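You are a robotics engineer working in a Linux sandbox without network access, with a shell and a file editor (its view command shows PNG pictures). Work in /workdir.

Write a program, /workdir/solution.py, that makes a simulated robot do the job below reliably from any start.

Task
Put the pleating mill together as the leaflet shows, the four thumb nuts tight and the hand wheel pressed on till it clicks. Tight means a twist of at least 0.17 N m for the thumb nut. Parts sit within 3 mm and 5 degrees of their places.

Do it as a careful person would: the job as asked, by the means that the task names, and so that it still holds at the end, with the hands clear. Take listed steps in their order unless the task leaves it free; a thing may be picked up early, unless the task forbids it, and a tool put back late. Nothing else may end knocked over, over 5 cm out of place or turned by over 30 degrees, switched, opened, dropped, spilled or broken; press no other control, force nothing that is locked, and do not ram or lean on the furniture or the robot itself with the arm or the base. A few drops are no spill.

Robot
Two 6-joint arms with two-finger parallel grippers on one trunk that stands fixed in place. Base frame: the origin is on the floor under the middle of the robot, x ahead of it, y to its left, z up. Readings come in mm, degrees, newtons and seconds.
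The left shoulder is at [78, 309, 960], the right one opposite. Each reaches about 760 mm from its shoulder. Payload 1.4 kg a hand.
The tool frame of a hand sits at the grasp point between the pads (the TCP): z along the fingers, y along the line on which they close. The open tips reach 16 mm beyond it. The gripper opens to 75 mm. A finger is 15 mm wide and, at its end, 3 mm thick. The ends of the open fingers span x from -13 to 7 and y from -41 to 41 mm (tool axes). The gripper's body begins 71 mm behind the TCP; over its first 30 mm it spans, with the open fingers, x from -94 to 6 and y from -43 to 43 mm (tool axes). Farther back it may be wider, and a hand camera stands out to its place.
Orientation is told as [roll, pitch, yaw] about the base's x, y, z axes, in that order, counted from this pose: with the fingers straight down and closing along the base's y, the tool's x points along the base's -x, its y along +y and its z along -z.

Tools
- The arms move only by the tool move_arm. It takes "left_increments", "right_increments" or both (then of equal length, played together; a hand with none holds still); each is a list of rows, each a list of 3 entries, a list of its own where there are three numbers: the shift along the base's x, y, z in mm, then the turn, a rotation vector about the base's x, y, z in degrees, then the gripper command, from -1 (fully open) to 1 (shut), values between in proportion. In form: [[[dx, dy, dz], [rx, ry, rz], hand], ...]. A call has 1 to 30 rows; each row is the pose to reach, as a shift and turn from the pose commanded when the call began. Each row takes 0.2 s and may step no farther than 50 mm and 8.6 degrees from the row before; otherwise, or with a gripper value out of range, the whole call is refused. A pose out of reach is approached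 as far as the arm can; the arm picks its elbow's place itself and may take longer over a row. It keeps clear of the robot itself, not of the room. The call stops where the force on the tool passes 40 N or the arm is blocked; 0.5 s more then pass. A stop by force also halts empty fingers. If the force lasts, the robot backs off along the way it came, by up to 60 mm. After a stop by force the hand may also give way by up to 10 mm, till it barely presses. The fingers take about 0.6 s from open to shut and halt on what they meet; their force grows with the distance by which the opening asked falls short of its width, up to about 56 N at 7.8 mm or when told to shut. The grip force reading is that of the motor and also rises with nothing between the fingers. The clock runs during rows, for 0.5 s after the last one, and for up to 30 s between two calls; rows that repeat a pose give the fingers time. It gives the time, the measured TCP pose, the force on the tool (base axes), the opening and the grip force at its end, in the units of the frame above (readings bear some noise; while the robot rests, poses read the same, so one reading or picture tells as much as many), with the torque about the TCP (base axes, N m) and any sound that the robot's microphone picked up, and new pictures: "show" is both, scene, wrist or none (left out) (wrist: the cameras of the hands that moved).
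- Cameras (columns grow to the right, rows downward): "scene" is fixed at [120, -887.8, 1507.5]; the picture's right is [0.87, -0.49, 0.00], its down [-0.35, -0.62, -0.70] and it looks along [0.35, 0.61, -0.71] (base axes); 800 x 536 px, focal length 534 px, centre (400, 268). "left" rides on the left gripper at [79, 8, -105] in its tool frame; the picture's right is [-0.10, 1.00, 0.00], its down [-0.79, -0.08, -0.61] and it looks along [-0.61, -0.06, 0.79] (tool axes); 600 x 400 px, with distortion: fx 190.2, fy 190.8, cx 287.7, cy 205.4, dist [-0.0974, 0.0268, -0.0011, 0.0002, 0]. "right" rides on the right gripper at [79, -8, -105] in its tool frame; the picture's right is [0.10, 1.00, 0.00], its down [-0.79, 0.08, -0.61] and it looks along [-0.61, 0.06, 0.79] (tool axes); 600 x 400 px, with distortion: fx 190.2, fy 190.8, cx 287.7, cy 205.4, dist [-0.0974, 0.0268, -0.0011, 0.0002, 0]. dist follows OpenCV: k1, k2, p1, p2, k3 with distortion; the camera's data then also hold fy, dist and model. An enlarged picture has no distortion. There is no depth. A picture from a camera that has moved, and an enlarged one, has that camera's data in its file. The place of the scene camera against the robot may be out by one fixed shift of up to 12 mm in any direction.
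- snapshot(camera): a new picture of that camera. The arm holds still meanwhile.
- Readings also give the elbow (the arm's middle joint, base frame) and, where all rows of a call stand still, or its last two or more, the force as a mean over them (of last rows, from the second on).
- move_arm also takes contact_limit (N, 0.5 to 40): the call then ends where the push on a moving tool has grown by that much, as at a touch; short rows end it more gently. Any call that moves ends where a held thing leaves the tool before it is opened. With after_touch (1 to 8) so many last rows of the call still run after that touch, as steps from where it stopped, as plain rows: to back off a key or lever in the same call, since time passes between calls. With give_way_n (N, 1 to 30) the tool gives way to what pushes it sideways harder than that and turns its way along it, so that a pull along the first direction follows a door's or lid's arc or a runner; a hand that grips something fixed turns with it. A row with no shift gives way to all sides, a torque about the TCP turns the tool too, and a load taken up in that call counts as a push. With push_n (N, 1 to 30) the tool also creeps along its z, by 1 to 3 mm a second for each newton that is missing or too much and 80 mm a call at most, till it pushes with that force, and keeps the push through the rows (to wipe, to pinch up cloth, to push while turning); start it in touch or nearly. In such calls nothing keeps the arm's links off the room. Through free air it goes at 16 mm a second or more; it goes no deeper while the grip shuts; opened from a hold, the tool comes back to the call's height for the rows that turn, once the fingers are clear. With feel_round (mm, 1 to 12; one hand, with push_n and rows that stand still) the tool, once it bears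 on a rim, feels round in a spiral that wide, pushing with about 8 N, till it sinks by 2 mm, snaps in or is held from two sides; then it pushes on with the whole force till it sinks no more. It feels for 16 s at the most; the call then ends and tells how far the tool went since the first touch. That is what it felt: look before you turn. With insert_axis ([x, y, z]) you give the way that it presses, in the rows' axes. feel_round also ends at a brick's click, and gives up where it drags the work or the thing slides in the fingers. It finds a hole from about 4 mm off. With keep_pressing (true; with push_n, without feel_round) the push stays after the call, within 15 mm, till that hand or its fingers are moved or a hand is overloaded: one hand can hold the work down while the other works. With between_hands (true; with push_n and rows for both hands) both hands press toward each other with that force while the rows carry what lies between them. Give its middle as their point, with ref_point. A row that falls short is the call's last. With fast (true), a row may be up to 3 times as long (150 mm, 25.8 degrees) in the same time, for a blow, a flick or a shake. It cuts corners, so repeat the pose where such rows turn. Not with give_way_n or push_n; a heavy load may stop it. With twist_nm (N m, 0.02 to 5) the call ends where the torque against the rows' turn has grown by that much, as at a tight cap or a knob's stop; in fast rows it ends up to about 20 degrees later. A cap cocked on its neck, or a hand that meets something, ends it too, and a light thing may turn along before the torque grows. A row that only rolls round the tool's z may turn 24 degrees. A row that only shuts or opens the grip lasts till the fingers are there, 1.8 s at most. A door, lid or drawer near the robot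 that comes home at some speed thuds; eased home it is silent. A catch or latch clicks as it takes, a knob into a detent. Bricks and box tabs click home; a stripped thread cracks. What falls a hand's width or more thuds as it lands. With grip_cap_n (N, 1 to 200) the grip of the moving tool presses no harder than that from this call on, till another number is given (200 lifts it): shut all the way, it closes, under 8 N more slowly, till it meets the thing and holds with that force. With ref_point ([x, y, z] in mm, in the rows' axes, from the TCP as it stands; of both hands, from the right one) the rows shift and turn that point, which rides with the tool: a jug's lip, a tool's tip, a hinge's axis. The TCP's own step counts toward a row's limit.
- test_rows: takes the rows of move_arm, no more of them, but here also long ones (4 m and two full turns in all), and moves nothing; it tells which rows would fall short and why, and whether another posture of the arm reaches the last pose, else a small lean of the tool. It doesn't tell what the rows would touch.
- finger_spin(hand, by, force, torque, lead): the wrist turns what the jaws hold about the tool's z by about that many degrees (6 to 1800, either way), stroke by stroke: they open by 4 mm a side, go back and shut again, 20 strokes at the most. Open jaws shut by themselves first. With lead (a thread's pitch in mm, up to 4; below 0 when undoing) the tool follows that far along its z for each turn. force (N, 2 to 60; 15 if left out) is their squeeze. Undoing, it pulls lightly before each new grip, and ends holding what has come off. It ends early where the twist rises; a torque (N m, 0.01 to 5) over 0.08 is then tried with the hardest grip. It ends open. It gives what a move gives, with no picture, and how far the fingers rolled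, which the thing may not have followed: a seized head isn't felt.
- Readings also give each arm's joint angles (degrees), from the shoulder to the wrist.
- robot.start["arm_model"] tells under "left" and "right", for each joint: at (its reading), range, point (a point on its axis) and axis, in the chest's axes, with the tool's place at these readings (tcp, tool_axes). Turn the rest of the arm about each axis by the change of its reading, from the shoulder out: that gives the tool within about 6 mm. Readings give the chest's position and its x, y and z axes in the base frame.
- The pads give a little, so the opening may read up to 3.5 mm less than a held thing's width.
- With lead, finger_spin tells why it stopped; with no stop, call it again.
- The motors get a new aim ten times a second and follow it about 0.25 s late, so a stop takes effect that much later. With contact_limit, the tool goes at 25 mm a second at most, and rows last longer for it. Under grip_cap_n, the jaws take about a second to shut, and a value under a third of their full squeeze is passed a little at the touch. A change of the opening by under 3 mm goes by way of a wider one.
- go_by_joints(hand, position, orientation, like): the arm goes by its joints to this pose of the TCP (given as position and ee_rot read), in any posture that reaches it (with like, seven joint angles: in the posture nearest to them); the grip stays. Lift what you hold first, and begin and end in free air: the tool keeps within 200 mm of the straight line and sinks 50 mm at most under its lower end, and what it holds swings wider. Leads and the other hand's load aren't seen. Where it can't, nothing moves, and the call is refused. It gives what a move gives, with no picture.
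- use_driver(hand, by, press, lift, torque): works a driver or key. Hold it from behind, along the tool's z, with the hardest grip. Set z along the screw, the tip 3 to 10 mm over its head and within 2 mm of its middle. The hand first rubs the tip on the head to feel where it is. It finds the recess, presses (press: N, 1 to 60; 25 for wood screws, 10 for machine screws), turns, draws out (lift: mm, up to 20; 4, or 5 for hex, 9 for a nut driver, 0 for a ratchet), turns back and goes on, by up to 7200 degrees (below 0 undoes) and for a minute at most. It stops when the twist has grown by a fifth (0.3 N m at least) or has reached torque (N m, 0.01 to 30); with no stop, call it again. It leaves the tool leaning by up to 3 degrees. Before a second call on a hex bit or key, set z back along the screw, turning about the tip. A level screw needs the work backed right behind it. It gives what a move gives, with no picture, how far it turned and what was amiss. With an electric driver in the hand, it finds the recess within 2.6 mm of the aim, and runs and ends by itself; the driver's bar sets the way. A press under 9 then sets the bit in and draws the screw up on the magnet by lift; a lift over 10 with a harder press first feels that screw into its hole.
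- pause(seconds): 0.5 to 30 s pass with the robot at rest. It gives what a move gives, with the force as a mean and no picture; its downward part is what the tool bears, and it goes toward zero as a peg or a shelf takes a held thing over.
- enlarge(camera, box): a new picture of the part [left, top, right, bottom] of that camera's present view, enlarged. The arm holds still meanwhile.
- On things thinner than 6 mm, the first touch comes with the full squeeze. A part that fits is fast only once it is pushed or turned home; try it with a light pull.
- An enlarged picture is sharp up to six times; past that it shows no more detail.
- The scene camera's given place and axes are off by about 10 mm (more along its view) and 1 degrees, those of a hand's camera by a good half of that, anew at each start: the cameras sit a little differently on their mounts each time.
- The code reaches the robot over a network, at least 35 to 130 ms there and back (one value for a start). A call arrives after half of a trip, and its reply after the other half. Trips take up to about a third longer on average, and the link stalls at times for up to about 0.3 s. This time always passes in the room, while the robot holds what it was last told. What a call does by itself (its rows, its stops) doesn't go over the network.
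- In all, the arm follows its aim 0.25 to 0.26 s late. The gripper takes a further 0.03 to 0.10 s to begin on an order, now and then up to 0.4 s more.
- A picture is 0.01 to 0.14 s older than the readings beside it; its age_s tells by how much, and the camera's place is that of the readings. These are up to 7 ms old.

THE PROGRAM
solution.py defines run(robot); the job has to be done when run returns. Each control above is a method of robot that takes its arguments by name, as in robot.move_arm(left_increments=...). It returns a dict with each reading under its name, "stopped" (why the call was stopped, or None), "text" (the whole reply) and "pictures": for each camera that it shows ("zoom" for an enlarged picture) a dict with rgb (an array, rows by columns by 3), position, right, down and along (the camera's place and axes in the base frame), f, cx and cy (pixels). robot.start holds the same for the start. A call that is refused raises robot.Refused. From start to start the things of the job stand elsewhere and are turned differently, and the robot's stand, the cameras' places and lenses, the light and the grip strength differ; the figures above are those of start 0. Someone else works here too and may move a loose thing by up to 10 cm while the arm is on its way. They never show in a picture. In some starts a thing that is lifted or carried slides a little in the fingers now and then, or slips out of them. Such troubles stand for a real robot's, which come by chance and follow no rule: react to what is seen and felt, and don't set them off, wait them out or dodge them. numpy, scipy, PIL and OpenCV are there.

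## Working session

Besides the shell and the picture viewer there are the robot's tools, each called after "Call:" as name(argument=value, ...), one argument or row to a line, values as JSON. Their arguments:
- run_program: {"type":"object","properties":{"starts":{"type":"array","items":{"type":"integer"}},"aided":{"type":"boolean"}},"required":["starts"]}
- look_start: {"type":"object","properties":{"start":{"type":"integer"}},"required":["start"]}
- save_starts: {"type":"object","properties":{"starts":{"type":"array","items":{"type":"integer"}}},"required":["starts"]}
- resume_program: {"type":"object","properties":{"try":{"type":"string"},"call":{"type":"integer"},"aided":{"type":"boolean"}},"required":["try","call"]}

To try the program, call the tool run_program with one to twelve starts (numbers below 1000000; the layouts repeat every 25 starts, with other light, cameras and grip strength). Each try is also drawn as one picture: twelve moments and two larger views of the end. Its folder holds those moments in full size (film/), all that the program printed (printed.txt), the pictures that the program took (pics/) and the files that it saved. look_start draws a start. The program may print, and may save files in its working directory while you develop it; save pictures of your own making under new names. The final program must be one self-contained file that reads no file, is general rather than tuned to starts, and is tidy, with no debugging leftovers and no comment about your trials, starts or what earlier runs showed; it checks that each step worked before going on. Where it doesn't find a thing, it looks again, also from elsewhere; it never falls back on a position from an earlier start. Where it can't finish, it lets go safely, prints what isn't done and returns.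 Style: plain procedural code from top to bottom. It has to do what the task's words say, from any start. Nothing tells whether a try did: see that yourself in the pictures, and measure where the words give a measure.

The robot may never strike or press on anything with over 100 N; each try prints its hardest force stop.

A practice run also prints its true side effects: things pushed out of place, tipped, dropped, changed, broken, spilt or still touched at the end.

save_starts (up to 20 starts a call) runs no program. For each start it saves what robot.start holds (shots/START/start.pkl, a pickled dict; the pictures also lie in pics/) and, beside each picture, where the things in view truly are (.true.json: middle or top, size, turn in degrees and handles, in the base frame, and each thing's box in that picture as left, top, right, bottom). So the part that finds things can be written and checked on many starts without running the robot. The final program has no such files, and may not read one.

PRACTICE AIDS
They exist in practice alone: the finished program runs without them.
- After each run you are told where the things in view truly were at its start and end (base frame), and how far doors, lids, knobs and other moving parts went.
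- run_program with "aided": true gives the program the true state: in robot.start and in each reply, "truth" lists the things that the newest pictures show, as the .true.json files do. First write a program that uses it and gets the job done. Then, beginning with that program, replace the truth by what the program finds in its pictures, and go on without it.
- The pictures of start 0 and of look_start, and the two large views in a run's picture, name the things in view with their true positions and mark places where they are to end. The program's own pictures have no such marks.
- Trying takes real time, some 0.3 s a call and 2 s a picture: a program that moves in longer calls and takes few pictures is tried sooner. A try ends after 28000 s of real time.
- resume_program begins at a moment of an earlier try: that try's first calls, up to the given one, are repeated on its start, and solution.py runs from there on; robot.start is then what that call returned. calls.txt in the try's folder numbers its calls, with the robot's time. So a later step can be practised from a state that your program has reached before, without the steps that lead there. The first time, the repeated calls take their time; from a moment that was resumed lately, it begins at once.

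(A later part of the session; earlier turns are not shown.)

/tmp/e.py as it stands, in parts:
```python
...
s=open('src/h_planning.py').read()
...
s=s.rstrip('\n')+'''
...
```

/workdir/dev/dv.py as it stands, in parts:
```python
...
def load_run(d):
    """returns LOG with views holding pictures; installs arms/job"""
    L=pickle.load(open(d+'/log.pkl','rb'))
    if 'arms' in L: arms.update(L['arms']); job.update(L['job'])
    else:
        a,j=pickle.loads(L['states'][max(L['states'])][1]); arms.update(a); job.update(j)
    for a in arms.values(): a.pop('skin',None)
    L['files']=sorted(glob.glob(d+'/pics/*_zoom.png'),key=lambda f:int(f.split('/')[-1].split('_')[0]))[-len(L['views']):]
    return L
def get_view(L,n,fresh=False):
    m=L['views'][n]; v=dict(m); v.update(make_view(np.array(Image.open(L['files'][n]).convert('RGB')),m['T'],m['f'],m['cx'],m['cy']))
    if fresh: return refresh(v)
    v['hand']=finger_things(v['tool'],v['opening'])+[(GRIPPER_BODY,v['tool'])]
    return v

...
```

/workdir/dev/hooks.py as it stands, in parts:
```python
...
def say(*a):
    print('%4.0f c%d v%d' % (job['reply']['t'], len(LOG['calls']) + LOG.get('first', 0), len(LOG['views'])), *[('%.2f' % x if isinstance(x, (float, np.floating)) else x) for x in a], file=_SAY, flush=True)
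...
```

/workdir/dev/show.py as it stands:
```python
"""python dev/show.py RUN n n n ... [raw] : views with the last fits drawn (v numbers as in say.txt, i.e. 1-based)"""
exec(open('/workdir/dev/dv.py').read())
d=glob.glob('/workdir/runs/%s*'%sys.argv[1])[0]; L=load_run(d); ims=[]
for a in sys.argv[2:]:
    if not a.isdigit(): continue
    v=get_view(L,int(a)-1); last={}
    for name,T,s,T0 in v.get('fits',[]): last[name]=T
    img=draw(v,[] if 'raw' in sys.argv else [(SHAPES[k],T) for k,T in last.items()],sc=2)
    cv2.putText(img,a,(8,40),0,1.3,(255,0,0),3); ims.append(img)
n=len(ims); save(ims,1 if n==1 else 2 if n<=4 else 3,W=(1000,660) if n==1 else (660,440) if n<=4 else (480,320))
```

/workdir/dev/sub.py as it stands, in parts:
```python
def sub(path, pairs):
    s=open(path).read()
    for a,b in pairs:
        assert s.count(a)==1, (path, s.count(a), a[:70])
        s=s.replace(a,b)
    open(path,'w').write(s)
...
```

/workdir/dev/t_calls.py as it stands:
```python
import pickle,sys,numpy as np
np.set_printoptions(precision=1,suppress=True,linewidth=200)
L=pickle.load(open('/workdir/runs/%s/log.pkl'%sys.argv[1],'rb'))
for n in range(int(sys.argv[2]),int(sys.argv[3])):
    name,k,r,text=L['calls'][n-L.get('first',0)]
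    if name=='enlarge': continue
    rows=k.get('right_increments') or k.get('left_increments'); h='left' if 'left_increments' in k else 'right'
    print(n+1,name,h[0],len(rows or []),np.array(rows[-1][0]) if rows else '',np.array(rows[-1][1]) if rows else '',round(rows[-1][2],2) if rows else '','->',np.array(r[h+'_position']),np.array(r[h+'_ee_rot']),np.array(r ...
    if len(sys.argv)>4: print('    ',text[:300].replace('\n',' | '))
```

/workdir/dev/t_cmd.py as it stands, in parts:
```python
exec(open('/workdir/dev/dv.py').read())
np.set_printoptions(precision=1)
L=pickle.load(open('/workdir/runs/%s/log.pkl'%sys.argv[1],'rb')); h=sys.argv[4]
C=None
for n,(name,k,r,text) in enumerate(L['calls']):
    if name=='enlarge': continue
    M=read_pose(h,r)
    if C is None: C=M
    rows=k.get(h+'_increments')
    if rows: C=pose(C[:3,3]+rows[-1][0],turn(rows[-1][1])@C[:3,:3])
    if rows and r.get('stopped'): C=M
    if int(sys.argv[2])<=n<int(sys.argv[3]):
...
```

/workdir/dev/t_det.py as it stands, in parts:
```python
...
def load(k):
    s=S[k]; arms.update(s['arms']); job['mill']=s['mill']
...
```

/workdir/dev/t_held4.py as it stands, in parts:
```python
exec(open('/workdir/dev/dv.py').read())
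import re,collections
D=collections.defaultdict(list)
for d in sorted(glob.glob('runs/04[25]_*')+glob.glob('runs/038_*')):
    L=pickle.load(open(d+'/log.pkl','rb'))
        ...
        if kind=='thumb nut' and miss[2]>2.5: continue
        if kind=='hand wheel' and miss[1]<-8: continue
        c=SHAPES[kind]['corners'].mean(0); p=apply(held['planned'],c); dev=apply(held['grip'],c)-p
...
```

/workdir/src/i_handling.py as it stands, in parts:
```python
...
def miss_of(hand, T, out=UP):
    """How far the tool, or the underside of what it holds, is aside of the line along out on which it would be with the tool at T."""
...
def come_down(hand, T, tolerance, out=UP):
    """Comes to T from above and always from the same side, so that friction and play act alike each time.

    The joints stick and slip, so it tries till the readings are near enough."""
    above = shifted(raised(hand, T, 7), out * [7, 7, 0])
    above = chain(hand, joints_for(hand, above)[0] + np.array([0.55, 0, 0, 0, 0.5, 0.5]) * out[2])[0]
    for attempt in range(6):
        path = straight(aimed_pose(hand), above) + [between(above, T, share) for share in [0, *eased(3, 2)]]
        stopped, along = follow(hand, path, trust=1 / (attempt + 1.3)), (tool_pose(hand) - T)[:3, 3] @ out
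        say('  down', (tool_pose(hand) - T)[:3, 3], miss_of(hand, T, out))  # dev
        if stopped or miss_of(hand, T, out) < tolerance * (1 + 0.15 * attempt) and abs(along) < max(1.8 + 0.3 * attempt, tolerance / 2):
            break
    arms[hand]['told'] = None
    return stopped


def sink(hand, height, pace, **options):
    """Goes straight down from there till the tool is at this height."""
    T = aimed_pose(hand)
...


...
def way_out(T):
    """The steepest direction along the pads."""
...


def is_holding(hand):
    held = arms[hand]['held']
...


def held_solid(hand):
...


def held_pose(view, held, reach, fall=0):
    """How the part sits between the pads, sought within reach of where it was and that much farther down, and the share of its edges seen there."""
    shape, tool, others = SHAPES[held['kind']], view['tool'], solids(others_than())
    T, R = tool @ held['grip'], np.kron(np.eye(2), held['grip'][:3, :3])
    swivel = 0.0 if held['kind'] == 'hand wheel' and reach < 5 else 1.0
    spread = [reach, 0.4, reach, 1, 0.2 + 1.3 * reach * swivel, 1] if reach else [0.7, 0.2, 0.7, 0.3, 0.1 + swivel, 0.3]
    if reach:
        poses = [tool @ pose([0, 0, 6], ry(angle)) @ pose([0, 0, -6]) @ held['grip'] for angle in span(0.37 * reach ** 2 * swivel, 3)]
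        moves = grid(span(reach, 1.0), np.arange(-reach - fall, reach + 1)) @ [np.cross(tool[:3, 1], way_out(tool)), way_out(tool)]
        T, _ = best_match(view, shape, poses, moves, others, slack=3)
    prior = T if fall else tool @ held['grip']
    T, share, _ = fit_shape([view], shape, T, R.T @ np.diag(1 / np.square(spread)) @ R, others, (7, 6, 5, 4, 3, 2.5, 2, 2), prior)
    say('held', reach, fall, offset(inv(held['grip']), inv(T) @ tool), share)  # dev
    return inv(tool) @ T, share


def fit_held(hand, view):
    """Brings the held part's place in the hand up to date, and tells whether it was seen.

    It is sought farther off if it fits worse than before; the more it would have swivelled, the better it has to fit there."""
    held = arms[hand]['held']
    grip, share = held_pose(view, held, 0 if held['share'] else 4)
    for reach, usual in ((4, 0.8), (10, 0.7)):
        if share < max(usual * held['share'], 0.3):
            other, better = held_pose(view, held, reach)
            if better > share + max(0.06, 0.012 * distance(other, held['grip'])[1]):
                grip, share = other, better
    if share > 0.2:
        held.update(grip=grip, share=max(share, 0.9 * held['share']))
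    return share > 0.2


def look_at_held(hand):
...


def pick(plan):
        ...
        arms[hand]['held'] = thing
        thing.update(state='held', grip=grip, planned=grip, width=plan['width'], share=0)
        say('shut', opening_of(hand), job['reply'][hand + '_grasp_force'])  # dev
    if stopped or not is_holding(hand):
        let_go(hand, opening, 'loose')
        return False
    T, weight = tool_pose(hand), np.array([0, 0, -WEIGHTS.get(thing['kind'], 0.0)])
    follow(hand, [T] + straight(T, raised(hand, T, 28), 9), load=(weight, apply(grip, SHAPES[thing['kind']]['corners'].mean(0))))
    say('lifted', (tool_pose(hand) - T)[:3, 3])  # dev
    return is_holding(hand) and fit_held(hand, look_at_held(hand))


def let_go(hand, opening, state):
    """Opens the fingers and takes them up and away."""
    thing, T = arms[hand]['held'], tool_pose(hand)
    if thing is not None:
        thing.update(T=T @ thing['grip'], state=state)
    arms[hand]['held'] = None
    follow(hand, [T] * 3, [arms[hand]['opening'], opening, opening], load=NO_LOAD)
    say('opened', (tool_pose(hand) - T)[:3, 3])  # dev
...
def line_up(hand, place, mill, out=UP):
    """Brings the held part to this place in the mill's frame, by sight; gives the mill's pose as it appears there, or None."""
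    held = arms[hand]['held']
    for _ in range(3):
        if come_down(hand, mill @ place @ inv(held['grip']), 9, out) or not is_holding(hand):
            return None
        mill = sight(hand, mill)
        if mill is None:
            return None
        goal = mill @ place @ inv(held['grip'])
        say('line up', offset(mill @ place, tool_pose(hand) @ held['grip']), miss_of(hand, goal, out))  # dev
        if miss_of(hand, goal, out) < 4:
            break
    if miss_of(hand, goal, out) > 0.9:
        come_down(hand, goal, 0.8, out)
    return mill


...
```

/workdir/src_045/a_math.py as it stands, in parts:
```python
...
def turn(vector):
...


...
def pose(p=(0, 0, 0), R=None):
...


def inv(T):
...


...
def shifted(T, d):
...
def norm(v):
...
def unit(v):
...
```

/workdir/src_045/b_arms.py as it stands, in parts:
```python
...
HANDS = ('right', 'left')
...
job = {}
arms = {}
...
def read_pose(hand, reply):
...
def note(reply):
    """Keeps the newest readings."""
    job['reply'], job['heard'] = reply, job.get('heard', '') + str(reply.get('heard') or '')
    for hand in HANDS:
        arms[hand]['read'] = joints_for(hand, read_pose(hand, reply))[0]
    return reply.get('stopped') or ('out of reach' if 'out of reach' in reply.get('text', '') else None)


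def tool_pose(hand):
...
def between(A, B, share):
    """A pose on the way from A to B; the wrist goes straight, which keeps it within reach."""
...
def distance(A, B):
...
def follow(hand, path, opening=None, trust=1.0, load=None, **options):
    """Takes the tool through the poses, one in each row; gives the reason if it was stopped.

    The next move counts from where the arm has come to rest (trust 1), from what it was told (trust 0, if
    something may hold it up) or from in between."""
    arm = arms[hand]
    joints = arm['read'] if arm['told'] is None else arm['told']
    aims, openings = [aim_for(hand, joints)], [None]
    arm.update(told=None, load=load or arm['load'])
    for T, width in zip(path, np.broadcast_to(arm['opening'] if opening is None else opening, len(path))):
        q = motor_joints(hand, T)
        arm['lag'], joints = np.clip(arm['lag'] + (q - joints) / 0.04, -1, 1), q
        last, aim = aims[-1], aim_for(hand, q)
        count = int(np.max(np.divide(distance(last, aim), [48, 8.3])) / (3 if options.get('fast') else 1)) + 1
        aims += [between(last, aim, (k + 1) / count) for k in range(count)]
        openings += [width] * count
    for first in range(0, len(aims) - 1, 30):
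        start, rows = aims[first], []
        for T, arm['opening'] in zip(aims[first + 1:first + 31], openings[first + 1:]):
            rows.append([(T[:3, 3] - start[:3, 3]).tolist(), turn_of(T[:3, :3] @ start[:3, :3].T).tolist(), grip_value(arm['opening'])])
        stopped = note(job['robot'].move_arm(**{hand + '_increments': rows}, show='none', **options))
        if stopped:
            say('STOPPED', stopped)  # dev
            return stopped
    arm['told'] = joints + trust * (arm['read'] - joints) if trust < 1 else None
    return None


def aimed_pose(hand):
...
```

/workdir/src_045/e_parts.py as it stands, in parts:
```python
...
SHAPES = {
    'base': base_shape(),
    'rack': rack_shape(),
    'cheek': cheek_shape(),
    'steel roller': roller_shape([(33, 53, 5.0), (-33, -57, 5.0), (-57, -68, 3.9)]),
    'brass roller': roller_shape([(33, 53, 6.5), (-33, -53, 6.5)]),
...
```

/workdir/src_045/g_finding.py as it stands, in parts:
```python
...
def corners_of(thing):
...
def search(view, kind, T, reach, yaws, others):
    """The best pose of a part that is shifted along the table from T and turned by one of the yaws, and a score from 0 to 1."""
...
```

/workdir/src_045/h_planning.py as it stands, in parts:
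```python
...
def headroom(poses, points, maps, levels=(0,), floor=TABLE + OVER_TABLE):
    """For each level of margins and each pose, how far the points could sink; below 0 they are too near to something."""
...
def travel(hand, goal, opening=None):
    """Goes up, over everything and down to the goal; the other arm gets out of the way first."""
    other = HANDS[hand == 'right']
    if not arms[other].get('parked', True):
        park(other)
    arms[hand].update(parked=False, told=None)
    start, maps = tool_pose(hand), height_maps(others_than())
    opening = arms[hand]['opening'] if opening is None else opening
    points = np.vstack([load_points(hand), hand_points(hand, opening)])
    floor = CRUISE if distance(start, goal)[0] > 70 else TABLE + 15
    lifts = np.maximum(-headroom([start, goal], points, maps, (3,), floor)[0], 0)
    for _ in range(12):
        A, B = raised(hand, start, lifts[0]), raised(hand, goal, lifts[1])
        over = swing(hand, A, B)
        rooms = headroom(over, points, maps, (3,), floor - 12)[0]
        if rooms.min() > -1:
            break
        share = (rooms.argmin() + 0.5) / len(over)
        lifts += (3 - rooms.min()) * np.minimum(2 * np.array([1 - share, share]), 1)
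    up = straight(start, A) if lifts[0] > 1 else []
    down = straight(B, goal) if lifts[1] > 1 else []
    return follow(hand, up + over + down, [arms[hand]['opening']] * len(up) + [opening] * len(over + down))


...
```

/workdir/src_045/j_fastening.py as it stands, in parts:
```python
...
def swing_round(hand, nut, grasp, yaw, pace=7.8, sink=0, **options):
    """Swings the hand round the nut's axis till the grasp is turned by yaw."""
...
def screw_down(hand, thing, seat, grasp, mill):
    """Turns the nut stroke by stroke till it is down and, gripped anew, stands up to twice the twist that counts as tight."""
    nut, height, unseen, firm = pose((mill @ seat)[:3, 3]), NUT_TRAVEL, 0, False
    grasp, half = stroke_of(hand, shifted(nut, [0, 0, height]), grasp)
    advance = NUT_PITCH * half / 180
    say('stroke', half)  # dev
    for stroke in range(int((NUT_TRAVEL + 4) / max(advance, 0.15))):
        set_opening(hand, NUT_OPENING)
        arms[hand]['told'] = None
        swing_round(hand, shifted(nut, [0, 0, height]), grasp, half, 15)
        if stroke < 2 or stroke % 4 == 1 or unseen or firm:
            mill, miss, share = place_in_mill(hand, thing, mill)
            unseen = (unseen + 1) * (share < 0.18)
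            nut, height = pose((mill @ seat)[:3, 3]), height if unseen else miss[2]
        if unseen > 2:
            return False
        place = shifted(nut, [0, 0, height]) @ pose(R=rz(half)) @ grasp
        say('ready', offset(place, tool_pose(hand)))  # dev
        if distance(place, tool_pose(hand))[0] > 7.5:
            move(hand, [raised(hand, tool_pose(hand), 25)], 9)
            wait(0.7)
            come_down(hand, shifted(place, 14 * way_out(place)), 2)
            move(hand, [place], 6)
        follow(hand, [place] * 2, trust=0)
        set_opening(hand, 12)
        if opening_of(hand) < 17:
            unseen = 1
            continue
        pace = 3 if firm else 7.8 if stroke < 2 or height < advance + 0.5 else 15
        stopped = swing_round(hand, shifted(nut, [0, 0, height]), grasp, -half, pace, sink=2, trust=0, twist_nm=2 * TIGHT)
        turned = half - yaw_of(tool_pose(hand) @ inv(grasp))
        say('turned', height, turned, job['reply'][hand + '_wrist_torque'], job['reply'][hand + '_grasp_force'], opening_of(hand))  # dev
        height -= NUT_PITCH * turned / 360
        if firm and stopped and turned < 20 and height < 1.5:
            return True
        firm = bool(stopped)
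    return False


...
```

```bash
cd /workdir; python dev/t_cmd.py 042_start300 995 1014 right | cut -c1-200;  python dev/t_calls.py 045_start21 243 253 x | cut -c1-420
```

```text
996 move_ 2 [ 529.7 -149.6  842.6] cmd-meas [-0.2 -1.7 -0.2] [-0.1  0.  -0. ] dq [-0.2 -0.   0.1  0.1  0.1 -0.2] 24 [ 4.4 -0.2 -0.3] 36.7 
997 move_ 1 [ 530.1 -149.7  842.9] cmd-meas [-0.6 -1.6 -0.5] [-0.1  0.2 -0.2] dq [-0.2 -0.2  0.4 -0.1  0.1  0. ] 24 [-1.4  0.8 -0.6] 22.5 
998 move_ 23 [ 530.5 -136.   841.3] cmd-meas [-1.1  0.2 -5.3] [ 0.8 -0.2 -1.2] dq [-0.1  0.4  0.3 -0.1 -0.7  1.6] 27 [-5.2 -5.5  1.3] 22.5 
999 move_ 1 [ 531.5 -136.1  841.6] cmd-meas [-2.1  0.3 -5.6] [ 0.4  0.7 -0.4] dq [-0.   0.6 -0.1  0.2 -0.7  0.5] 27 [-0.4 -0.2  0.3] 37.7 
1000 move_ 14 [ 497.7 -163.   841. ] cmd-meas [30.9 12.  -2.2] [ 2.9 -9.3  1.6] dq [ 0.5  0.1 -0.3 -7.9 -1.6 -2. ] 26 [ 5.6 -3.3  3.4] 37.1 
1001 move_ 5 [ 499.6 -161.6  846.2] cmd-meas [30.3 10.8 19.8] [ 3.7 -8.9  0.7] dq [ 0.1 -1.4 -1.7 -5.2 -2.6 -1.3] 32 [-1.2 -1.4 -2.3] 37.3 
1002 pause 0 [ 499.6 -161.6  846.1] cmd-meas [30.3 10.8 19.9] [ 3.7 -8.9  0.7] dq [ 0.1 -1.4 -1.8 -5.2 -2.6 -1.3] 32 [-1.8 -2.9 -2.9] 37.3 
1003 move_ 8 [ 502.9 -160.7  850.7] cmd-meas [56.4 21.1 24.4] [  7.1 -16.5   1.3] dq [  0.2  -1.2  -2.5 -11.9  -5.1  -2.2] 17 [-11.9  -3.4  -2.4] 36.8 
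1004 move_ 9 [ 504.1 -159.9  850.4] cmd-meas [76.3 28.4 30.9] [  9.4 -22.6   2.4] dq [  0.4  -1.1  -2.9 -17.1  -6.6  -3.3] 17 [-16.2  -6.2  -0.1] 36.6 
1005 move_ 8 [ 556.4 -155.1  858.4] cmd-meas [35.4 27.8 26.7] [  5.8 -12.7   3.2] dq [ 1.4 -1.2 -0.7 -9.7 -4.6 -2.1] 17 [-2.7 -1.6 -1.9] 37.7 
1006 move_ 8 [ 583.7 -124.1  888.5] cmd-meas [ 0.1 -1.8 -3.1] [ 0.4  0.3 -0. ] dq [-0.3  0.4  0.   0.  -0.5 -0.3] 17 [-2.5  0.6  0.3] 37.7 
1007 move_ 8 [ 570.8 -130.2  882.3] cmd-meas [ 0.  -1.7 -2.2] [-0.   0.2 -0.3] dq [-0.2 -0.1  0.7 -0.6  0.   0.2] 17 [-11.7   1.2  -1.4] 37.7 
1008 move_ 8 [ 562.6 -134.3  879.7] cmd-meas [ 0.3 -1.4 -3.3] [ 0.   0.3 -0.5] dq [-0.2 -0.1  1.  -1.  -0.   0.5] 17 [-0.7  0.9  0.7] 37.7 
1009 move_ 9 [ 534.4 -147.7  852. ] cmd-meas [ -5.   -4.4 -12.1] [-0.9  1.7 -0.1] dq [-0.2  0.8  1.1 -0.   0.7 -0.1] 23 [-1.5  0.7  1. ] 37.7 
1010 move_ 2 [ 528.9 -149.9  842. ] cmd-meas [-3.5 -4.6 -9.7] [-1.1  1.4  0. ] dq [-0.2  1.1 -0.2  0.7  0.9 -0.2] 23 [ 1.7 -0.4  2.2] 37.7 
1011 move_ 1 [ 529.9 -149.8  842. ] cmd-meas [-4.5 -4.7 -9.7] [-1.2  1.5 -0. ] dq [-0.2  0.9  0.3  0.6  1.  -0.1] 23 [2.1 0.5 2.6] 21.7 
1012 move_ 23 [ 529.  -136.3  838.4] cmd-meas [0. 0. 0.] [0. 0. 0.] dq [0. 0. 0. 0. 0. 0.] 77 [-4.7 -3.9  1.2] 21.2 STOP
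1013 move_ 1 [ 529.9 -136.9  838.9] cmd-meas [-0.9  0.6 -0.5] [-0.   0.2  0.2] dq [ 0.1 -0.   0.1  0.  -0.1 -0.1] 77 [0.3 1.2 0.1] 37.3 
1014 move_ 13 [ 531.  -150.2  846.6] cmd-meas [-1.2 -0.5 -3.1] [0.6 0.3 0.3] dq [-0.2  0.4  0.2  0.2 -0.6 -0.8] 21 [4.7 0.3 1.3] 37.3 
244 move_arm l 3 [-1.4 -0.   3.2] [ 0.3  0.5 -0.3] -0.76 -> [ 427.9 -137.5  766.5] [ -2.1 -48.6   0. ] [-1.4  1.2  0.4] 66.3 None
     t: 431.5 | left_position: [427.9, -137.5, 766.5] | left_ee_rot: [-2.1, -48.6, 0.0] | left_force: [-1.4, 1.2, 0.4] | left_mean force: [-1.07, 2.03, -0.22] | left_wrist_torque: [0.0, 0.02, 0.01] | left_grip_width: 66.3 | left_grasp_force: 0.1 | left_joint angles: [57.7, 59.9, 0.0, 72.5, 14.4, 127.9, 45.1] | left_elbow:
245 move_arm l 8 [ 0.2  0.4 35.6] [-0.3 -0.3  0.4] -0.76 -> [ 428.7 -136.2  796.4] [ -2.5 -48.6   0.7] [ 0.4 -1.6 -1.1] 66.3 None
     t: 433.7 | left_position: [428.7, -136.2, 796.4] | left_ee_rot: [-2.5, -48.6, 0.7] | left_force: [0.4, -1.6, -1.1] | left_wrist_torque: [-0.01, -0.06, 0.01] | left_grip_width: 66.3 | left_grasp_force: 0.1 | left_joint angles: [57.6, 56.4, 0.0, 72.0, 18.6, 127.9, 45.5] | left_elbow: [188.5, 97.7, 1107.1] | right_posit
246 pause r 0    -> [ 333.5 -401.7  961. ] [ 2.6 -6.6 -7.4] [ 0.2  0.4 -0.2] 33.2 None
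     t: 434.9 | left_position: [428.8, -136.2, 796.8] | left_ee_rot: [-2.5, -48.6, 0.7] | left_force: [0.5, -1.5, -1.1] | left_mean force: [0.72, -1.14, -1.22] | left_wrist_torque: [-0.02, -0.01, -0.03] | left_grip_width: 66.3 | left_grasp_force: 0.0 | left_joint angles: [57.6, 56.3, 0.0, 72.0, 18.6, 127.9, 45.5] | left_e
249 move_arm l 23 [-101.   540.4  163.9] [-1.8 41.4  8.3] -0.76 -> [484.5 -67.6 837.9] [-14.7 -36.5   1.1] [-3.3  2.   0.4] 71.7 stopped in row 11 (left hand): the force on the tool passed its limit at 43 N (the readings are from after the stop); the commanded pose is now the measured one
     t: 440.1 | left_position: [484.5, -67.6, 837.9] | left_ee_rot: [-14.7, -36.5, 1.1] | left_force: [-3.3, 2.0, 0.4] | left_wrist_torque: [-0.03, 0.02, -0.04] | left_grip_width: 71.7 | left_grasp_force: 0.0 | left_joint angles: [42.0, 45.7, 0.0, 79.5, 17.4, 102.0, 34.1] | left_elbow: [213.4, 161.8, 1145.9] | right_posit
250 move_arm r 18 [  17.4  404.1 -172.5] [  3.8 -21.5  37.1] 0.15 -> [ 414.4 -151.1  860.6] [ -0.2 -20.8  18.2] [4.  0.8 0. ] 31.8 None
     t: 442.9 | left_position: [482.2, -64.0, 835.7] | left_ee_rot: [-12.4, -36.8, 0.4] | left_force: [3.2, -2.8, -1.0] | left_wrist_torque: [0.1, 0.11, 0.02] | left_grip_width: 69.1 | left_grasp_force: 1.5 | left_joint angles: [42.4, 45.7, 0.0, 79.6, 18.3, 103.9, 34.1] | left_elbow: [213.8, 158.0, 1144.9] | right_positio
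251 move_arm r 11 [ -81.3 -251.3  102.3] [  1.8  14.2 -25. ] 0.15 -> [ 331.9 -400.7  957.8] [ 2.5 -5.8 -7.9] [ 0.1 -0.7  0.2] 31.8 None
     t: 446.5 | left_position: [482.1, -64.0, 835.6] | left_ee_rot: [-12.3, -36.8, 0.3] | left_force: [1.9, -0.6, 0.9] | left_wrist_torque: [-0.09, -0.01, 0.05] | left_grip_width: 68.8 | left_grasp_force: 1.2 | left_joint angles: [42.4, 45.7, 0.0, 79.6, 18.3, 103.9, 34.1] | left_elbow: [213.8, 158.0, 1144.9] | right_posit
252 move_arm l 13 [-34.9 151.7 -43.4] [ 10.1  -0.6 -26.8] 0.15 -> [441.3  98.4 788.1] [  3.2 -32.9 -35.6] [ 2.  -1.5 -0.6] 32.1 None
     t: 449.9 | left_position: [441.3, 98.4, 788.1] | left_ee_rot: [3.2, -32.9, -35.6] | left_force: [2.0, -1.5, -0.6] | left_wrist_torque: [0.04, 0.03, 0.0] | left_grip_width: 32.1 | left_grasp_force: 0.0 | left_joint angles: [28.2, 30.6, 0.0, 116.7, -0.3, 89.1, -6.2] | left_elbow: [194.5, 226.9, 1187.3] | right_position
```

```bash
cd /workdir; cat > dev/t_bias.py <<'EOF'
exec(open('/workdir/dev/dv.py').read())
np.set_printoptions(precision=1)
A=[];big=[]
for d in sorted(glob.glob('runs/04[25]_*')+glob.glob('runs/038_*')):
    L=pickle.load(open(d+'/log.pkl','rb'))
    marks=sorted((n,s[0]) for n,s in L['states'].items())
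    for h in HANDS:
        C=None;prev=False
        for n,(name,k,r,text) in enumerate(L['calls']):
            if name=='enlarge': continue
            M=read_pose(h,r)
            if C is None: C=M
            rows=k.get(h+'_increments')
            if not rows: continue
            C=pose(C[:3,3]+rows[-1][0],turn(rows[-1][1])@C[:3,:3])
            oor='out of reach' in text
            if r.get('stopped'): C=M
            dp,da=distance(C,M); A.append((dp,da,M[2,3]>900))
            kind=([m for m in marks if m[0]<=n] or [(0,'-')])[-1][1]
            if oor: print(d[5:],n+1,h,'OOR',round(dp),text[text.index('out of reach')-60:][:200].replace('\n','|'))
            if (dp>16 or da>5) and not prev: big.append((d[5:],n+1,h,kind,round(dp),round(da,1)))
            prev=dp>16 or da>5
A=np.array(A); print(len(A))
for sel in (A[:,2]==0,A[:,2]==1): print(np.percentile(A[sel,0],[50,90,99,99.9,100]),np.percentile(A[sel,1],[50,90,99,99.9,100]))
import collections
print(collections.Counter(b[3] for b in big))
for b in big:
    if b[3] not in ('hand wheel',): print(*b)
EOF
python dev/t_bias.py | cut -c1-260 | head -90; python - <<'EOF'
import pickle,numpy as np
np.set_printoptions(precision=1,suppress=True,linewidth=200)
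L=pickle.load(open('/workdir/runs/045_start21/log.pkl','rb'))
print(np.array([r[0]+r[1] for r in L['calls'][248][1]['left_increments'][:13]])+[428.8,-136.2,796.8,0,0,0]); print(L['job']['mill'][:3,3])
EOF
```

```text
038_start16 922 right OOR 52 71.4, 37.8]|right_elbow: [108.4, -563.3, 1047.9]|right hand out of reach, approached as far as the arm can: row 28 (row 28: joint 4 at its end (1 is at the shoulder); short by 12.0 mm and 4.0 degrees)
038_start16 924 right OOR 366  70.3, 41.9]|right_elbow: [88.2, -565.4, 1051.6]|right hand out of reach, approached as far as the arm can: row 3 (row 3: joint 4 at its end (1 is at the shoulder); short by 9.0 mm and 3.0 degrees)|ri
038_start16 926 right OOR 663  69.4, 45.1]|right_elbow: [75.5, -566.1, 1055.8]|right hand out of reach, approached as far as the arm can: row 3 (row 3: joint 4 at its end (1 is at the shoulder); short by 16.0 mm and 6.0 degrees)|r
038_start16 928 right OOR 946  68.8, 48.2]|right_elbow: [64.7, -566.9, 1058.2]|right hand out of reach, approached as far as the arm can: row 3 (row 3: joint 4 at its end (1 is at the shoulder); short by 16.0 mm and 5.0 degrees)|r
038_start16 930 right OOR 1212  68.1, 51.2]|right_elbow: [52.3, -566.4, 1054.0]|right hand out of reach, approached as far as the arm can: row 3 (row 3: joint 4 at its end (1 is at the shoulder); short by 15.0 mm and 6.0 degrees)|r
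038_start16 932 right OOR 1461  67.7, 54.5]|right_elbow: [38.9, -562.9, 1056.5]|right hand out of reach, approached as far as the arm can: row 3 (row 3: joint 4 at its end (1 is at the shoulder); short by 17.0 mm and 6.0 degrees)|r
038_start16 934 right OOR 1695  66.8, 57.4]|right_elbow: [28.4, -563.1, 1058.6]|right hand out of reach, approached as far as the arm can: row 3 (row 3: joint 4 at its end (1 is at the shoulder); short by 18.0 mm and 6.0 degrees)|r
038_start16 936 right OOR 1922  66.5, 59.0]|right_elbow: [23.3, -562.0, 1061.6]|right hand out of reach, approached as far as the arm can: row 2 (row 2: joint 4 at its end (1 is at the shoulder); short by 10.0 mm and 3.0 degrees)|r
038_start16 938 right OOR 2143  66.2, 60.5]|right_elbow: [20.4, -560.5, 1064.0]|right hand out of reach, approached as far as the arm can: row 2 (row 2: joint 4 at its end (1 is at the shoulder); short by 11.0 mm and 3.0 degrees)|r
038_start16 940 right OOR 2355  65.8, 61.7]|right_elbow: [15.8, -558.0, 1060.1]|right hand out of reach, approached as far as the arm can: row 2 (row 2: joint 4 at its end (1 is at the shoulder); short by 10.0 mm and 3.0 degrees)|r
038_start16 942 right OOR 2561  65.7, 62.9]|right_elbow: [10.4, -560.1, 1059.6]|right hand out of reach, approached as far as the arm can: row 2 (row 2: joint 4 at its end (1 is at the shoulder); short by 12.0 mm and 4.0 degrees)|r
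038_start16 944 right OOR 2759 , 65.4, 64.2]|right_elbow: [3.6, -556.1, 1063.8]|right hand out of reach, approached as far as the arm can: row 2 (row 2: joint 4 at its end (1 is at the shoulder); short by 10.0 mm and 3.0 degrees)|r
038_start16 946 right OOR 2953  65.1, 65.4]|right_elbow: [-2.6, -554.8, 1064.0]|right hand out of reach, approached as far as the arm can: row 2 (row 2: joint 4 at its end (1 is at the shoulder); short by 12.0 mm and 4.0 degrees)|r
038_start18 749 right OOR 45 21.4, 53.3]|right_elbow: [283.6, -137.7, 1024.8]|right hand out of reach, approached as far as the arm can: row 11 (row 11: the arm can't take that pose from this posture; short by 2.0 mm and 4.0 degr
038_start18 1027 right OOR 123 9.2, -88.1]|right_elbow: [286.5, -200.4, 1092.3]|right hand out of reach, approached as far as the arm can: row 1 (row 1: joint 4 at its end (1 is at the shoulder); short by 12.0 mm and 4.0 degrees)|r
038_start18 1034 right OOR 157 9.2, -88.3]|right_elbow: [284.2, -201.8, 1102.0]|right hand out of reach, approached as far as the arm can: row 1 (row 1: joint 4 at its end (1 is at the shoulder); short by 14.0 mm and 5.0 degrees)|r
038_start18 1038 right OOR 0 7.6, -88.8]|right_elbow: [281.0, -206.4, 1100.9]|right hand out of reach, approached as far as the arm can: row 1 (row 1: joint 4 at its end (1 is at the shoulder); short by 7.0 mm and 3.0 degrees)|ri
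045_start21 250 right OOR 181  91.9, 4.6]|right_elbow: [162.6, -258.4, 1208.1]|right hand out of reach, approached as far as the arm can: row 10 (row 10: the arm would meet the other arm; short by 28.0 mm and 3.0 degrees)|right jo
045_start22 94 left OOR 151 9, 91.1, 28.7]|left_elbow: [202.9, 234.3, 1184.0]|left hand out of reach, approached as far as the arm can: row 8 (row 8: joint 4 at its end (1 is at the shoulder); short by 29.0 mm and 0.0 degrees)|r
045_start22 140 left OOR 225 8, 91.2, 28.9]|left_elbow: [198.1, 234.3, 1186.4]|left hand out of reach, approached as far as the arm can: row 8 (row 8: joint 4 at its end (1 is at the shoulder); short by 28.0 mm and 0.0 degrees)|r
17258
[   3.5  251.1  335.8  363.6 2952.5] [  0.6  11.1  15.4  25.5 175.2]
[   2.9  295.   362.   363.4 2952.1] [ 0.6 11.3 11.9 15.6 15.8]
Counter({'brass roller': 33, '-': 28, 'steel roller': 24, 'thumb nut': 18, 'hand wheel': 14, 'spring': 14, 'cheek': 13, 'side guide': 4, 'pressure bar': 3, 'tray': 1})
038_start12 123 right cheek 21 2.6
038_start12 183 right brass roller 20 2.8
038_start12 2 left - 299 11.4
038_start13 192 right steel roller 16 1.5
038_start13 219 right brass roller 25 3.3
038_start13 523 right spring 18 1.2
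038_start13 526 right spring 17 1.2
038_start13 544 right spring 19 2.7
038_start13 2 left - 363 11.2
038_start14 163 right steel roller 18 2.1
038_start14 176 right steel roller 19 2.7
038_start14 195 right brass roller 27 3.6
038_start14 207 right brass roller 16 2.8
038_start14 2 left - 195 11.3
038_start15 163 right steel roller 17 2.6
038_start15 181 right brass roller 20 2.4
038_start15 193 right brass roller 18 3.1
038_start15 197 right brass roller 16 2.9
038_start15 390 right pressure bar 18 2.4
038_start15 2 left - 267 11.4
038_start16 155 right steel roller 17 1.6
038_start16 165 right steel roller 16 2.7
038_start16 184 right brass roller 26 3.3
038_start16 922 right thumb nut 52 20.8
038_start16 2 left - 254 11.2
038_start17 162 right steel roller 18 2.1
038_start17 191 right brass roller 30 4.3
038_start17 2 left - 259 11.5
038_start18 116 right cheek 20 2.8
038_start18 146 right steel roller 16 2.1
038_start18 151 right steel roller 17 3.0
038_start18 173 right brass roller 20 2.6
038_start18 746 right thumb nut 18 3.7
038_start18 749 right thumb nut 45 10.6
038_start18 755 right thumb nut 26 6.4
038_start18 758 right thumb nut 9 5.3
038_start18 766 right thumb nut 6 5.3
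038_start18 771 right thumb nut 24 6.4
038_start18 781 right thumb nut 35 8.4
038_start18 789 right thumb nut 12 5.0
038_start18 791 right thumb nut 5 5.3
038_start18 797 right thumb nut 18 4.6
038_start18 832 right thumb nut 39 7.3
038_start18 991 right thumb nut 32 6.3
038_start18 1006 right thumb nut 26 6.9
038_start18 1041 right thumb nut 25 6.2
038_start18 2 left - 197 11.1
038_start19 256 right brass roller 19 2.2
038_start19 2 left - 62 10.9
042_start300 82 right cheek 18 2.5
042_start300 180 right steel roller 17 2.4
042_start300 198 right brass roller 19 2.3
042_start300 1000 right thumb nut 33 9.8
042_start300 2 left - 71 11.1
042_start302 175 right brass roller 26 3.7
042_start302 2 left - 362 11.0
042_start304 151 right steel roller 19 2.2
042_start304 177 right brass roller 28 3.8
042_start304 188 right brass roller 23 3.3
042_start304 558 right spring 16 0.4
042_start304 2 left - 293 11.2
042_start305 2 left - 54 11.1
042_start307 146 right steel roller 17 2.4
042_start307 172 right brass roller 24 3.2
042_start307 341 right pressure bar 19 2.5
042_start307 2 left - 297 11.2
[[ 428.8 -136.2  802.4    0.     0.    -0. ]
 [ 428.8 -136.1  807.9    0.     0.    -0. ]
 [ 428.7 -136.1  813.5    0.     0.    -0. ]
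 [ 433.9 -125.8  814.3    0.9    0.9    0.1]
 [ 444.8 -107.   819.1    2.2    2.1    0.6]
 [ 459.4  -78.2  826.4    3.9    4.     1.3]
 [ 475.4  -38.8  836.     5.9    6.7    2.2]
 [ 487.3    1.2  845.7    7.6    9.5    3.1]
 [ 495.1   41.4  855.4    9.    12.4    3.8]
 [ 498.9   81.4  864.9   10.    15.3    4.6]
 [ 498.9  120.6  874.4   10.6   18.3    5.2]
 [ 495.1  158.6  883.7   10.9   21.2    5.8]
 [ 487.8  195.2  892.9   10.9   24.1    6.2]]
[ 506.5 -130.9  731. ]
```

```bash
cd /workdir; python - <<'EOF'
import re,glob,numpy as np,collections
np.set_printoptions(precision=1,suppress=True,linewidth=200)
A=[];N=[]
for f in sorted(glob.glob('/workdir/runs/04[25]_*/say.txt')):
    for l in open(f):
        m=re.search(r'ready \[(.*?)\]',l)
        if m: A.append(np.array(m.group(1).split(),float)); N.append((f.split('/')[-2],l.split()[:2]))
A=np.array(A); print(len(A)); print(np.percentile(A,[0.3,2,16,50,84,98,99.7],axis=0))
d=np.linalg.norm(A[:,:3],axis=1); print(np.percentile(d,[50,90,99]))
for k in np.argsort(-d)[:10]: print(N[k],A[k])
EOF
awk '$1>=130 && $1<=175' runs/045_start22/say.txt | grep -n -B3 -A3 STOPPED | cut -c1-250 | head -20; grep -B2 -A2 'STOPPED out' runs/045_start22/say.txt | cut -c1-250; python dev/t_calls.py 045_start22 92 96
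```

```text
827
[[-4.  -3.9 -4.  -1.8 -1.  -0.6]
 [-2.6 -2.8 -3.4 -0.6 -0.8 -0.4]
 [-0.9 -1.4 -1.4 -0.3 -0.4  0. ]
 [ 0.5 -0.2  0.2 -0.  -0.   0.3]
 [ 2.   0.9  1.7  0.2  0.3  0.6]
 [ 3.3  1.9  3.6  0.5  0.6  0.9]
 [ 4.6  2.8  4.8  0.7  1.1  1.3]]
[2.1 3.8 5.4]
('042_start300', ['1502', 'c1000']) [ 9.3 34.1 -2.5 -4.8  2.1  8.6]
('045_start313', ['1294', 'c821']) [-3.5 -1.6  5.7 -0.5  1.4  0.4]
('042_start318', ['1055', 'c711']) [-3.3 -3.9 -3.9  0.7  0.1 -0. ]
('045_start313', ['1307', 'c826']) [-5.7 -2.4  1.3 -0.7  1.6  0.3]
('042_start318', ['1045', 'c706']) [-4.  -3.2 -3.4  0.5 -0.1  0.3]
('042_start318', ['1127', 'c757']) [-2.5 -4.1 -3.9  0.8  0.1 -0. ]
('045_start325', ['1320', 'c823']) [-4.  -1.3 -3.9 -0.4 -0.   0.2]
('042_start318', ['846', 'c580']) [-1.4  1.7  5.   0.1  0.5  0.2]
('042_start304', ['1124', 'c750']) [4.8 0.4 2.4 0.7 0.  0.2]
('042_start318', ['1117', 'c752']) [-2.7 -3.6 -2.8  0.6 -0.2  0.7]
1: 146 c94 v50 STOPPED out of reach
2- 158 c103 v53 candidate tray [ 735.57 -250.97  719.89] 0.21
3- 158 c104 v54 confirm tray [ 731.74 -252.12  719.94] (0, 0, 1) 93.22 0.14 [0.18 1.   0.79]
 126 c83 v46 candidate cheek [344.68 286.51 719.78] 0.53
 126 c84 v47 confirm cheek [344.77 286.58 719.22] (0, 0, 1) 28.50 0.91 [1.   1.   0.91]
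 146 c94 v50 STOPPED out of reach
 158 c103 v53 candidate tray [ 735.57 -250.97  719.89] 0.21
 158 c104 v54 confirm tray [ 731.74 -252.12  719.94] (0, 0, 1) 93.22 0.14 [0.18 1.   0.79]
--
 212 c129 v62 candidate tray [717.16 118.07 741.41] 0.46
 212 c130 v63 confirm tray [726.42 135.32 747.59] (0, 1, 0) -3.04 0.07 [0.26 1.   0.4 ]
 238 c140 v66 STOPPED out of reach
 252 c149 v69 candidate tray [ 745.31 -251.08  741.28] 0.40
 252 c150 v70 confirm tray [ 745.36 -250.5   741.25] (0, 0, -1) 95.42 0.27 [0.38 1.   0.54]
94 move_arm l 11 [   2.7 -276.3   -2.9] [ 3.4 -0.7  0.3] -1.0 -> [375.5 133.4 988.8] [2.1 1.4 3.8] [-2.4  1.3 -1.1] 75.1 None
95 pause r 0    -> [ 330.5 -404.1  962. ] [ -0.8  -7.5 -13.7] [ 0.7 -0.1 -0.7] 74.7 None
```

```bash
cd /workdir; grep 'confirm cheek' runs/045_start330/say.txt | awk '$1>320 && $1<520' | cut -c1-120 | sort -k12 | awk '{print}' | grep ' 4[3-8][0-9]\.' | head -12; python dev/show.py 045_start330 74 77 raw
```

```text
 448 c238 v117 confirm cheek [ 464.53 -256.81  728.98] (0, 1, 0) -11.96 0.22 [0.06 1.   0.91]
 448 c230 v109 confirm cheek [ 465.29 -257.06  729.05] (0, 1, 0) -11.98 0.21 [0.08 1.   0.95]
 448 c228 v107 confirm cheek [ 465.4  -257.19  728.92] (0, 1, 0) -12.02 0.20 [0.07 0.97 0.86]
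 448 c234 v113 confirm cheek [ 465.24 -257.08  729.04] (0, 1, 0) -12.04 0.21 [0.07 0.96 0.86]
 448 c233 v112 confirm cheek [ 465.33 -257.12  728.99] (0, 1, 0) -12.06 0.20 [0.07 0.97 0.87]
 448 c225 v104 confirm cheek [ 465.5  -257.13  728.92] (0, 1, 0) -12.06 0.20 [0.09 1.   0.95]
 448 c227 v106 confirm cheek [ 465.58 -257.14  728.91] (0, 1, 0) -12.08 0.20 [0.09 1.   0.95]
 448 c229 v108 confirm cheek [ 465.22 -257.    728.98] (0, 1, 0) -12.08 0.21 [0.06 0.97 0.86]
 448 c226 v105 confirm cheek [ 465.45 -257.1   729.01] (0, 1, 0) -12.08 0.21 [0.08 1.   0.95]
 448 c231 v110 confirm cheek [ 462.43 -256.83  734.93] (0, 1, 0) -12.41 0.21 [0.07 0.98 0.86]
 323 c195 v80 confirm cheek [ 467.19 -259.87  728.88] (0, 1, 0) -13.82 0.22 [0.08 0.94 0.91]
 323 c194 v79 confirm cheek [ 467.18 -259.89  728.97] (0, 1, 0) -13.85 0.21 [0.08 0.94 0.92]
```

View /workdir/pics/m.png

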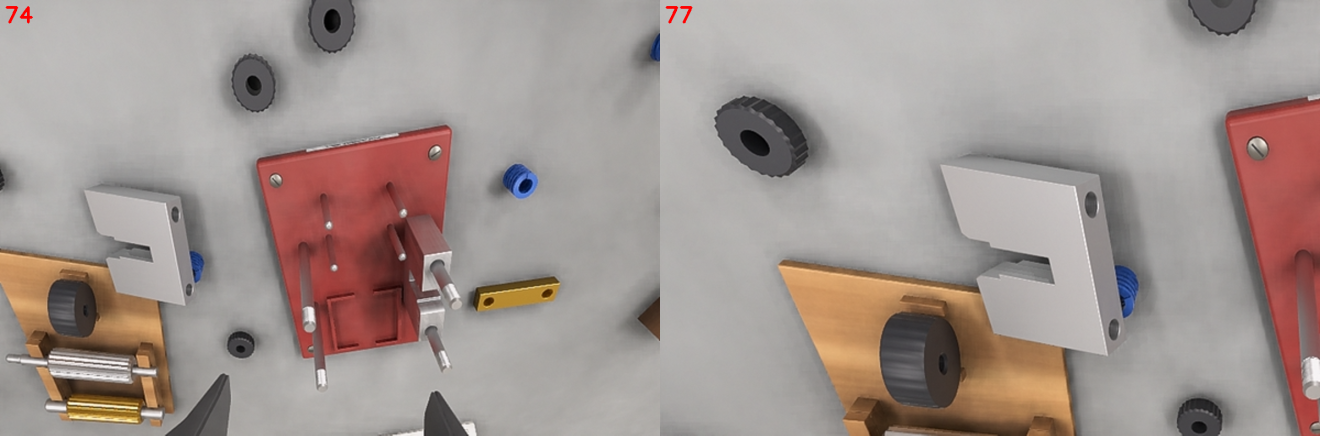

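```bash
cd /workdir; python - <<'EOF'
exec(open('dev/sub.py').read())
sub('src/j_fastening.py',[("""turned < 20 and height < 1.5:""","""turned < 20 and height < 3.5:"""),
("""        swing_round(hand, shifted(nut, [0, 0, height]), grasp, half, 15)
""","""        swing_round(hand, shifted(nut, [0, 0, height + 2]), grasp, half, 15, trust=0)
        if distance(aimed_pose(hand), tool_pose(hand))[0] > 12:
            say('CAUGHT')  # dev
            swing_round(hand, shifted(nut, [0, 0, height + 4]), grasp, -half, trust=0)
            swing_round(hand, shifted(nut, [0, 0, height + 8]), grasp, half, trust=0)
        arms[hand]['told'] = None
"""),
("""tool_pose(hand))[0] > 7.5:""","""tool_pose(hand))[0] > 9:"""),
])
sub('src/h_planning.py',[("""        rooms = headroom(over, points, maps, (3,), floor - 12)[0]
""","""        way = [between(*pair, share / 6) for pair in zip([A] + over, over) for share in range(1, 7)]
        rooms = headroom(way, points, maps, (3,), floor - 12)[0]
"""),("/ len(over)\n","/ len(way)\n")])
sub('src/i_handling.py',[("""        say('  down', (tool_pose(hand) - T)[:3, 3], miss_of(hand, T, out))  # dev
""","""        say('  down', (tool_pose(hand) - T)[:3, 3], miss_of(hand, T, out))  # dev
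        if attempt and miss_of(hand, T, out) > 9:
            return 'held up'
"""),
("""    The joints stick and slip, so it tries till the readings are near enough.\"\"\"""","""    The joints stick and slip, so it tries till the readings are near enough. Gives the reason if it cannot get there.\"\"\""""),
("""    if miss_of(hand, goal, out) > 0.9:
        come_down(hand, goal, 0.8, out)
    return mill
""","""    return None if miss_of(hand, goal, out) > 0.9 and come_down(hand, goal, 0.8, out) else mill
"""),
("""    prior = T if fall else tool @ held['grip']
""","""    prior = shifted(tool @ held['grip'], way_out(tool) * min((T - tool @ held['grip'])[:3, 3] @ way_out(tool) + reach, 0))
"""),
("""    It is sought farther off if it fits worse than before; the more it would have swivelled, the better it has to fit there.\"\"\"""",
"""    It is also sought lower down, and farther off if it fits worse than before; the more it would have moved, the better it has to fit there.\"\"\""""),
("""    for reach, usual in ((4, 0.8), (10, 0.7)):
        if share < max(usual * held['share'], 0.3):
            other, better = held_pose(view, held, reach)
            if better > share + max(0.06, 0.012 * distance(other, held['grip'])[1]):
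""","""    for reach, fall, usual in ((4, 0, 0.8), (4, 26, 0), (10, 0, 0.7)):
        if fall or share < max(usual * held['share'], 0.3):
            other, better = held_pose(view, held, reach, fall)
            if better > share + np.clip(0.012 * max(distance(other, held['grip'])), 0.06, 0.3 - 0.005 * fall):
"""),
("""    say('lifted', (tool_pose(hand) - T)[:3, 3])  # dev
    return is_holding(hand) and fit_held(hand, look_at_held(hand))
""","""    say('lifted', (tool_pose(hand) - T)[:3, 3])  # dev
    if not is_holding(hand) or not fit_held(hand, look_at_held(hand)):
        return False
    slide = corners_of(dict(thing, T=tool_pose(hand) @ grip))[:, 2].min() - corners_of(dict(thing, T=held_solid(hand)[1]))[:, 2].min()
    if slide > 9:
        say('SLID', slide)  # dev
        sink(hand, min(T[2, 3] + slide, tool_pose(hand)[2, 3]), 2.5)
        let_go(hand, opening, 'loose')
        thing['T'] = T @ grip
    return slide <= 9
"""),
("""Gives False where things are not as expected, so that it is planned anew.\"\"\"""","""Gives False where things are not as expected, so that it is planned anew.

    A part that has slid far down in the fingers is put back.\"\"\""""),
])
EOF
cat > dev/t_brass.py <<'EOF'
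exec(open('/workdir/dev/dv.py').read())
def say(*a): pass
obs=[]
for d in sorted(glob.glob('runs/04[25]_*')):
    L=load_run(d)
    for kind in ('brass roller','steel roller'):
        ns=[n for n,m in enumerate(L['views']) if m['held'] is not None and m['held']['kind']==kind and 'grip' in m['held'] and [f for f in m['fits'] if f[0]==kind]]
        if len(ns)>2: v=get_view(L,ns[2]); obs.append((kind,v,v['held']))
import inspect
print([l for l in open('src/e_parts.py') if 'roller' in l])
for kind in ('brass roller','steel roller'):
  base=SHAPES[kind]
  for dr,dl in ((0,0),(-.3,0),(.3,0),(.6,0),(0,.7),(0,-.7),(.3,.7)):
    e=base['edges'].copy(); big=np.abs(e[:,6])>10; e[big,6]+=np.sign(e[big,6])*dr; c=np.abs(np.abs(e[:,1])-33)<.01; e[c,1]+=np.sign(e[c,1])*dl
    SHAPES[kind]=dict(base,edges=e); out=[]
    for k,v,held in obs:
        if k!=kind: continue
        job['things']=v['things']; g,s=held_pose(v,held,4)
        p=held['grip'][:3,3]; ray=unit((p-(inv(v['tool'])@v['T'])[:3,3])*[1,0,1]); out.append((s,(g[:3,3]-p)@ray))
    print(kind,dr,dl,np.mean(out,0),np.std(out,0))
  SHAPES[kind]=base
EOF
python dev/t_brass.py
```

```text
["# A part's frame lies in the middle of its underside (a roller's or the wheel's on its axis), turned as in the mill.\n", 'def roller_shape(journals):\n', "    'steel roller': roller_shape([(33, 53, 5.0), (-33, -57, 5.0), (-57, -68, 3.9)]),\n", "    'brass roller': roller_shape([(33, 53, 6.5), (-33, -53, 6.5)]),\n"]
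brass roller 0 0 [ 0.51 -0.64] [0.04 1.21]
brass roller -0.3 0 [ 0.5  -2.29] [0.04 1.69]
brass roller 0.3 0 [0.51 1.17] [0.03 0.97]
brass roller 0.6 0 [0.49 2.21] [0.04 1.11]
brass roller 0 0.7 [ 0.54 -0.89] [0.04 1.09]
brass roller 0 -0.7 [ 0.47 -1.33] [0.04 1.33]
brass roller 0.3 0.7 [0.53 0.73] [0.04 1.18]
steel roller 0 0 [ 0.55 -0.81] [0.03 1.92]
steel roller -0.3 0 [ 0.51 -0.71] [0.04 1.61]
steel roller 0.3 0 [ 0.59 -0.4 ] [0.04 1.86]
steel roller 0.6 0 [0.6  0.66] [0.05 1.87]
steel roller 0 0.7 [ 0.55 -0.88] [0.03 1.57]
steel roller 0 -0.7 [ 0.53 -0.57] [0.03 2.51]
steel roller 0.3 0.7 [ 0.62 -0.44] [0.05 1.61]
```

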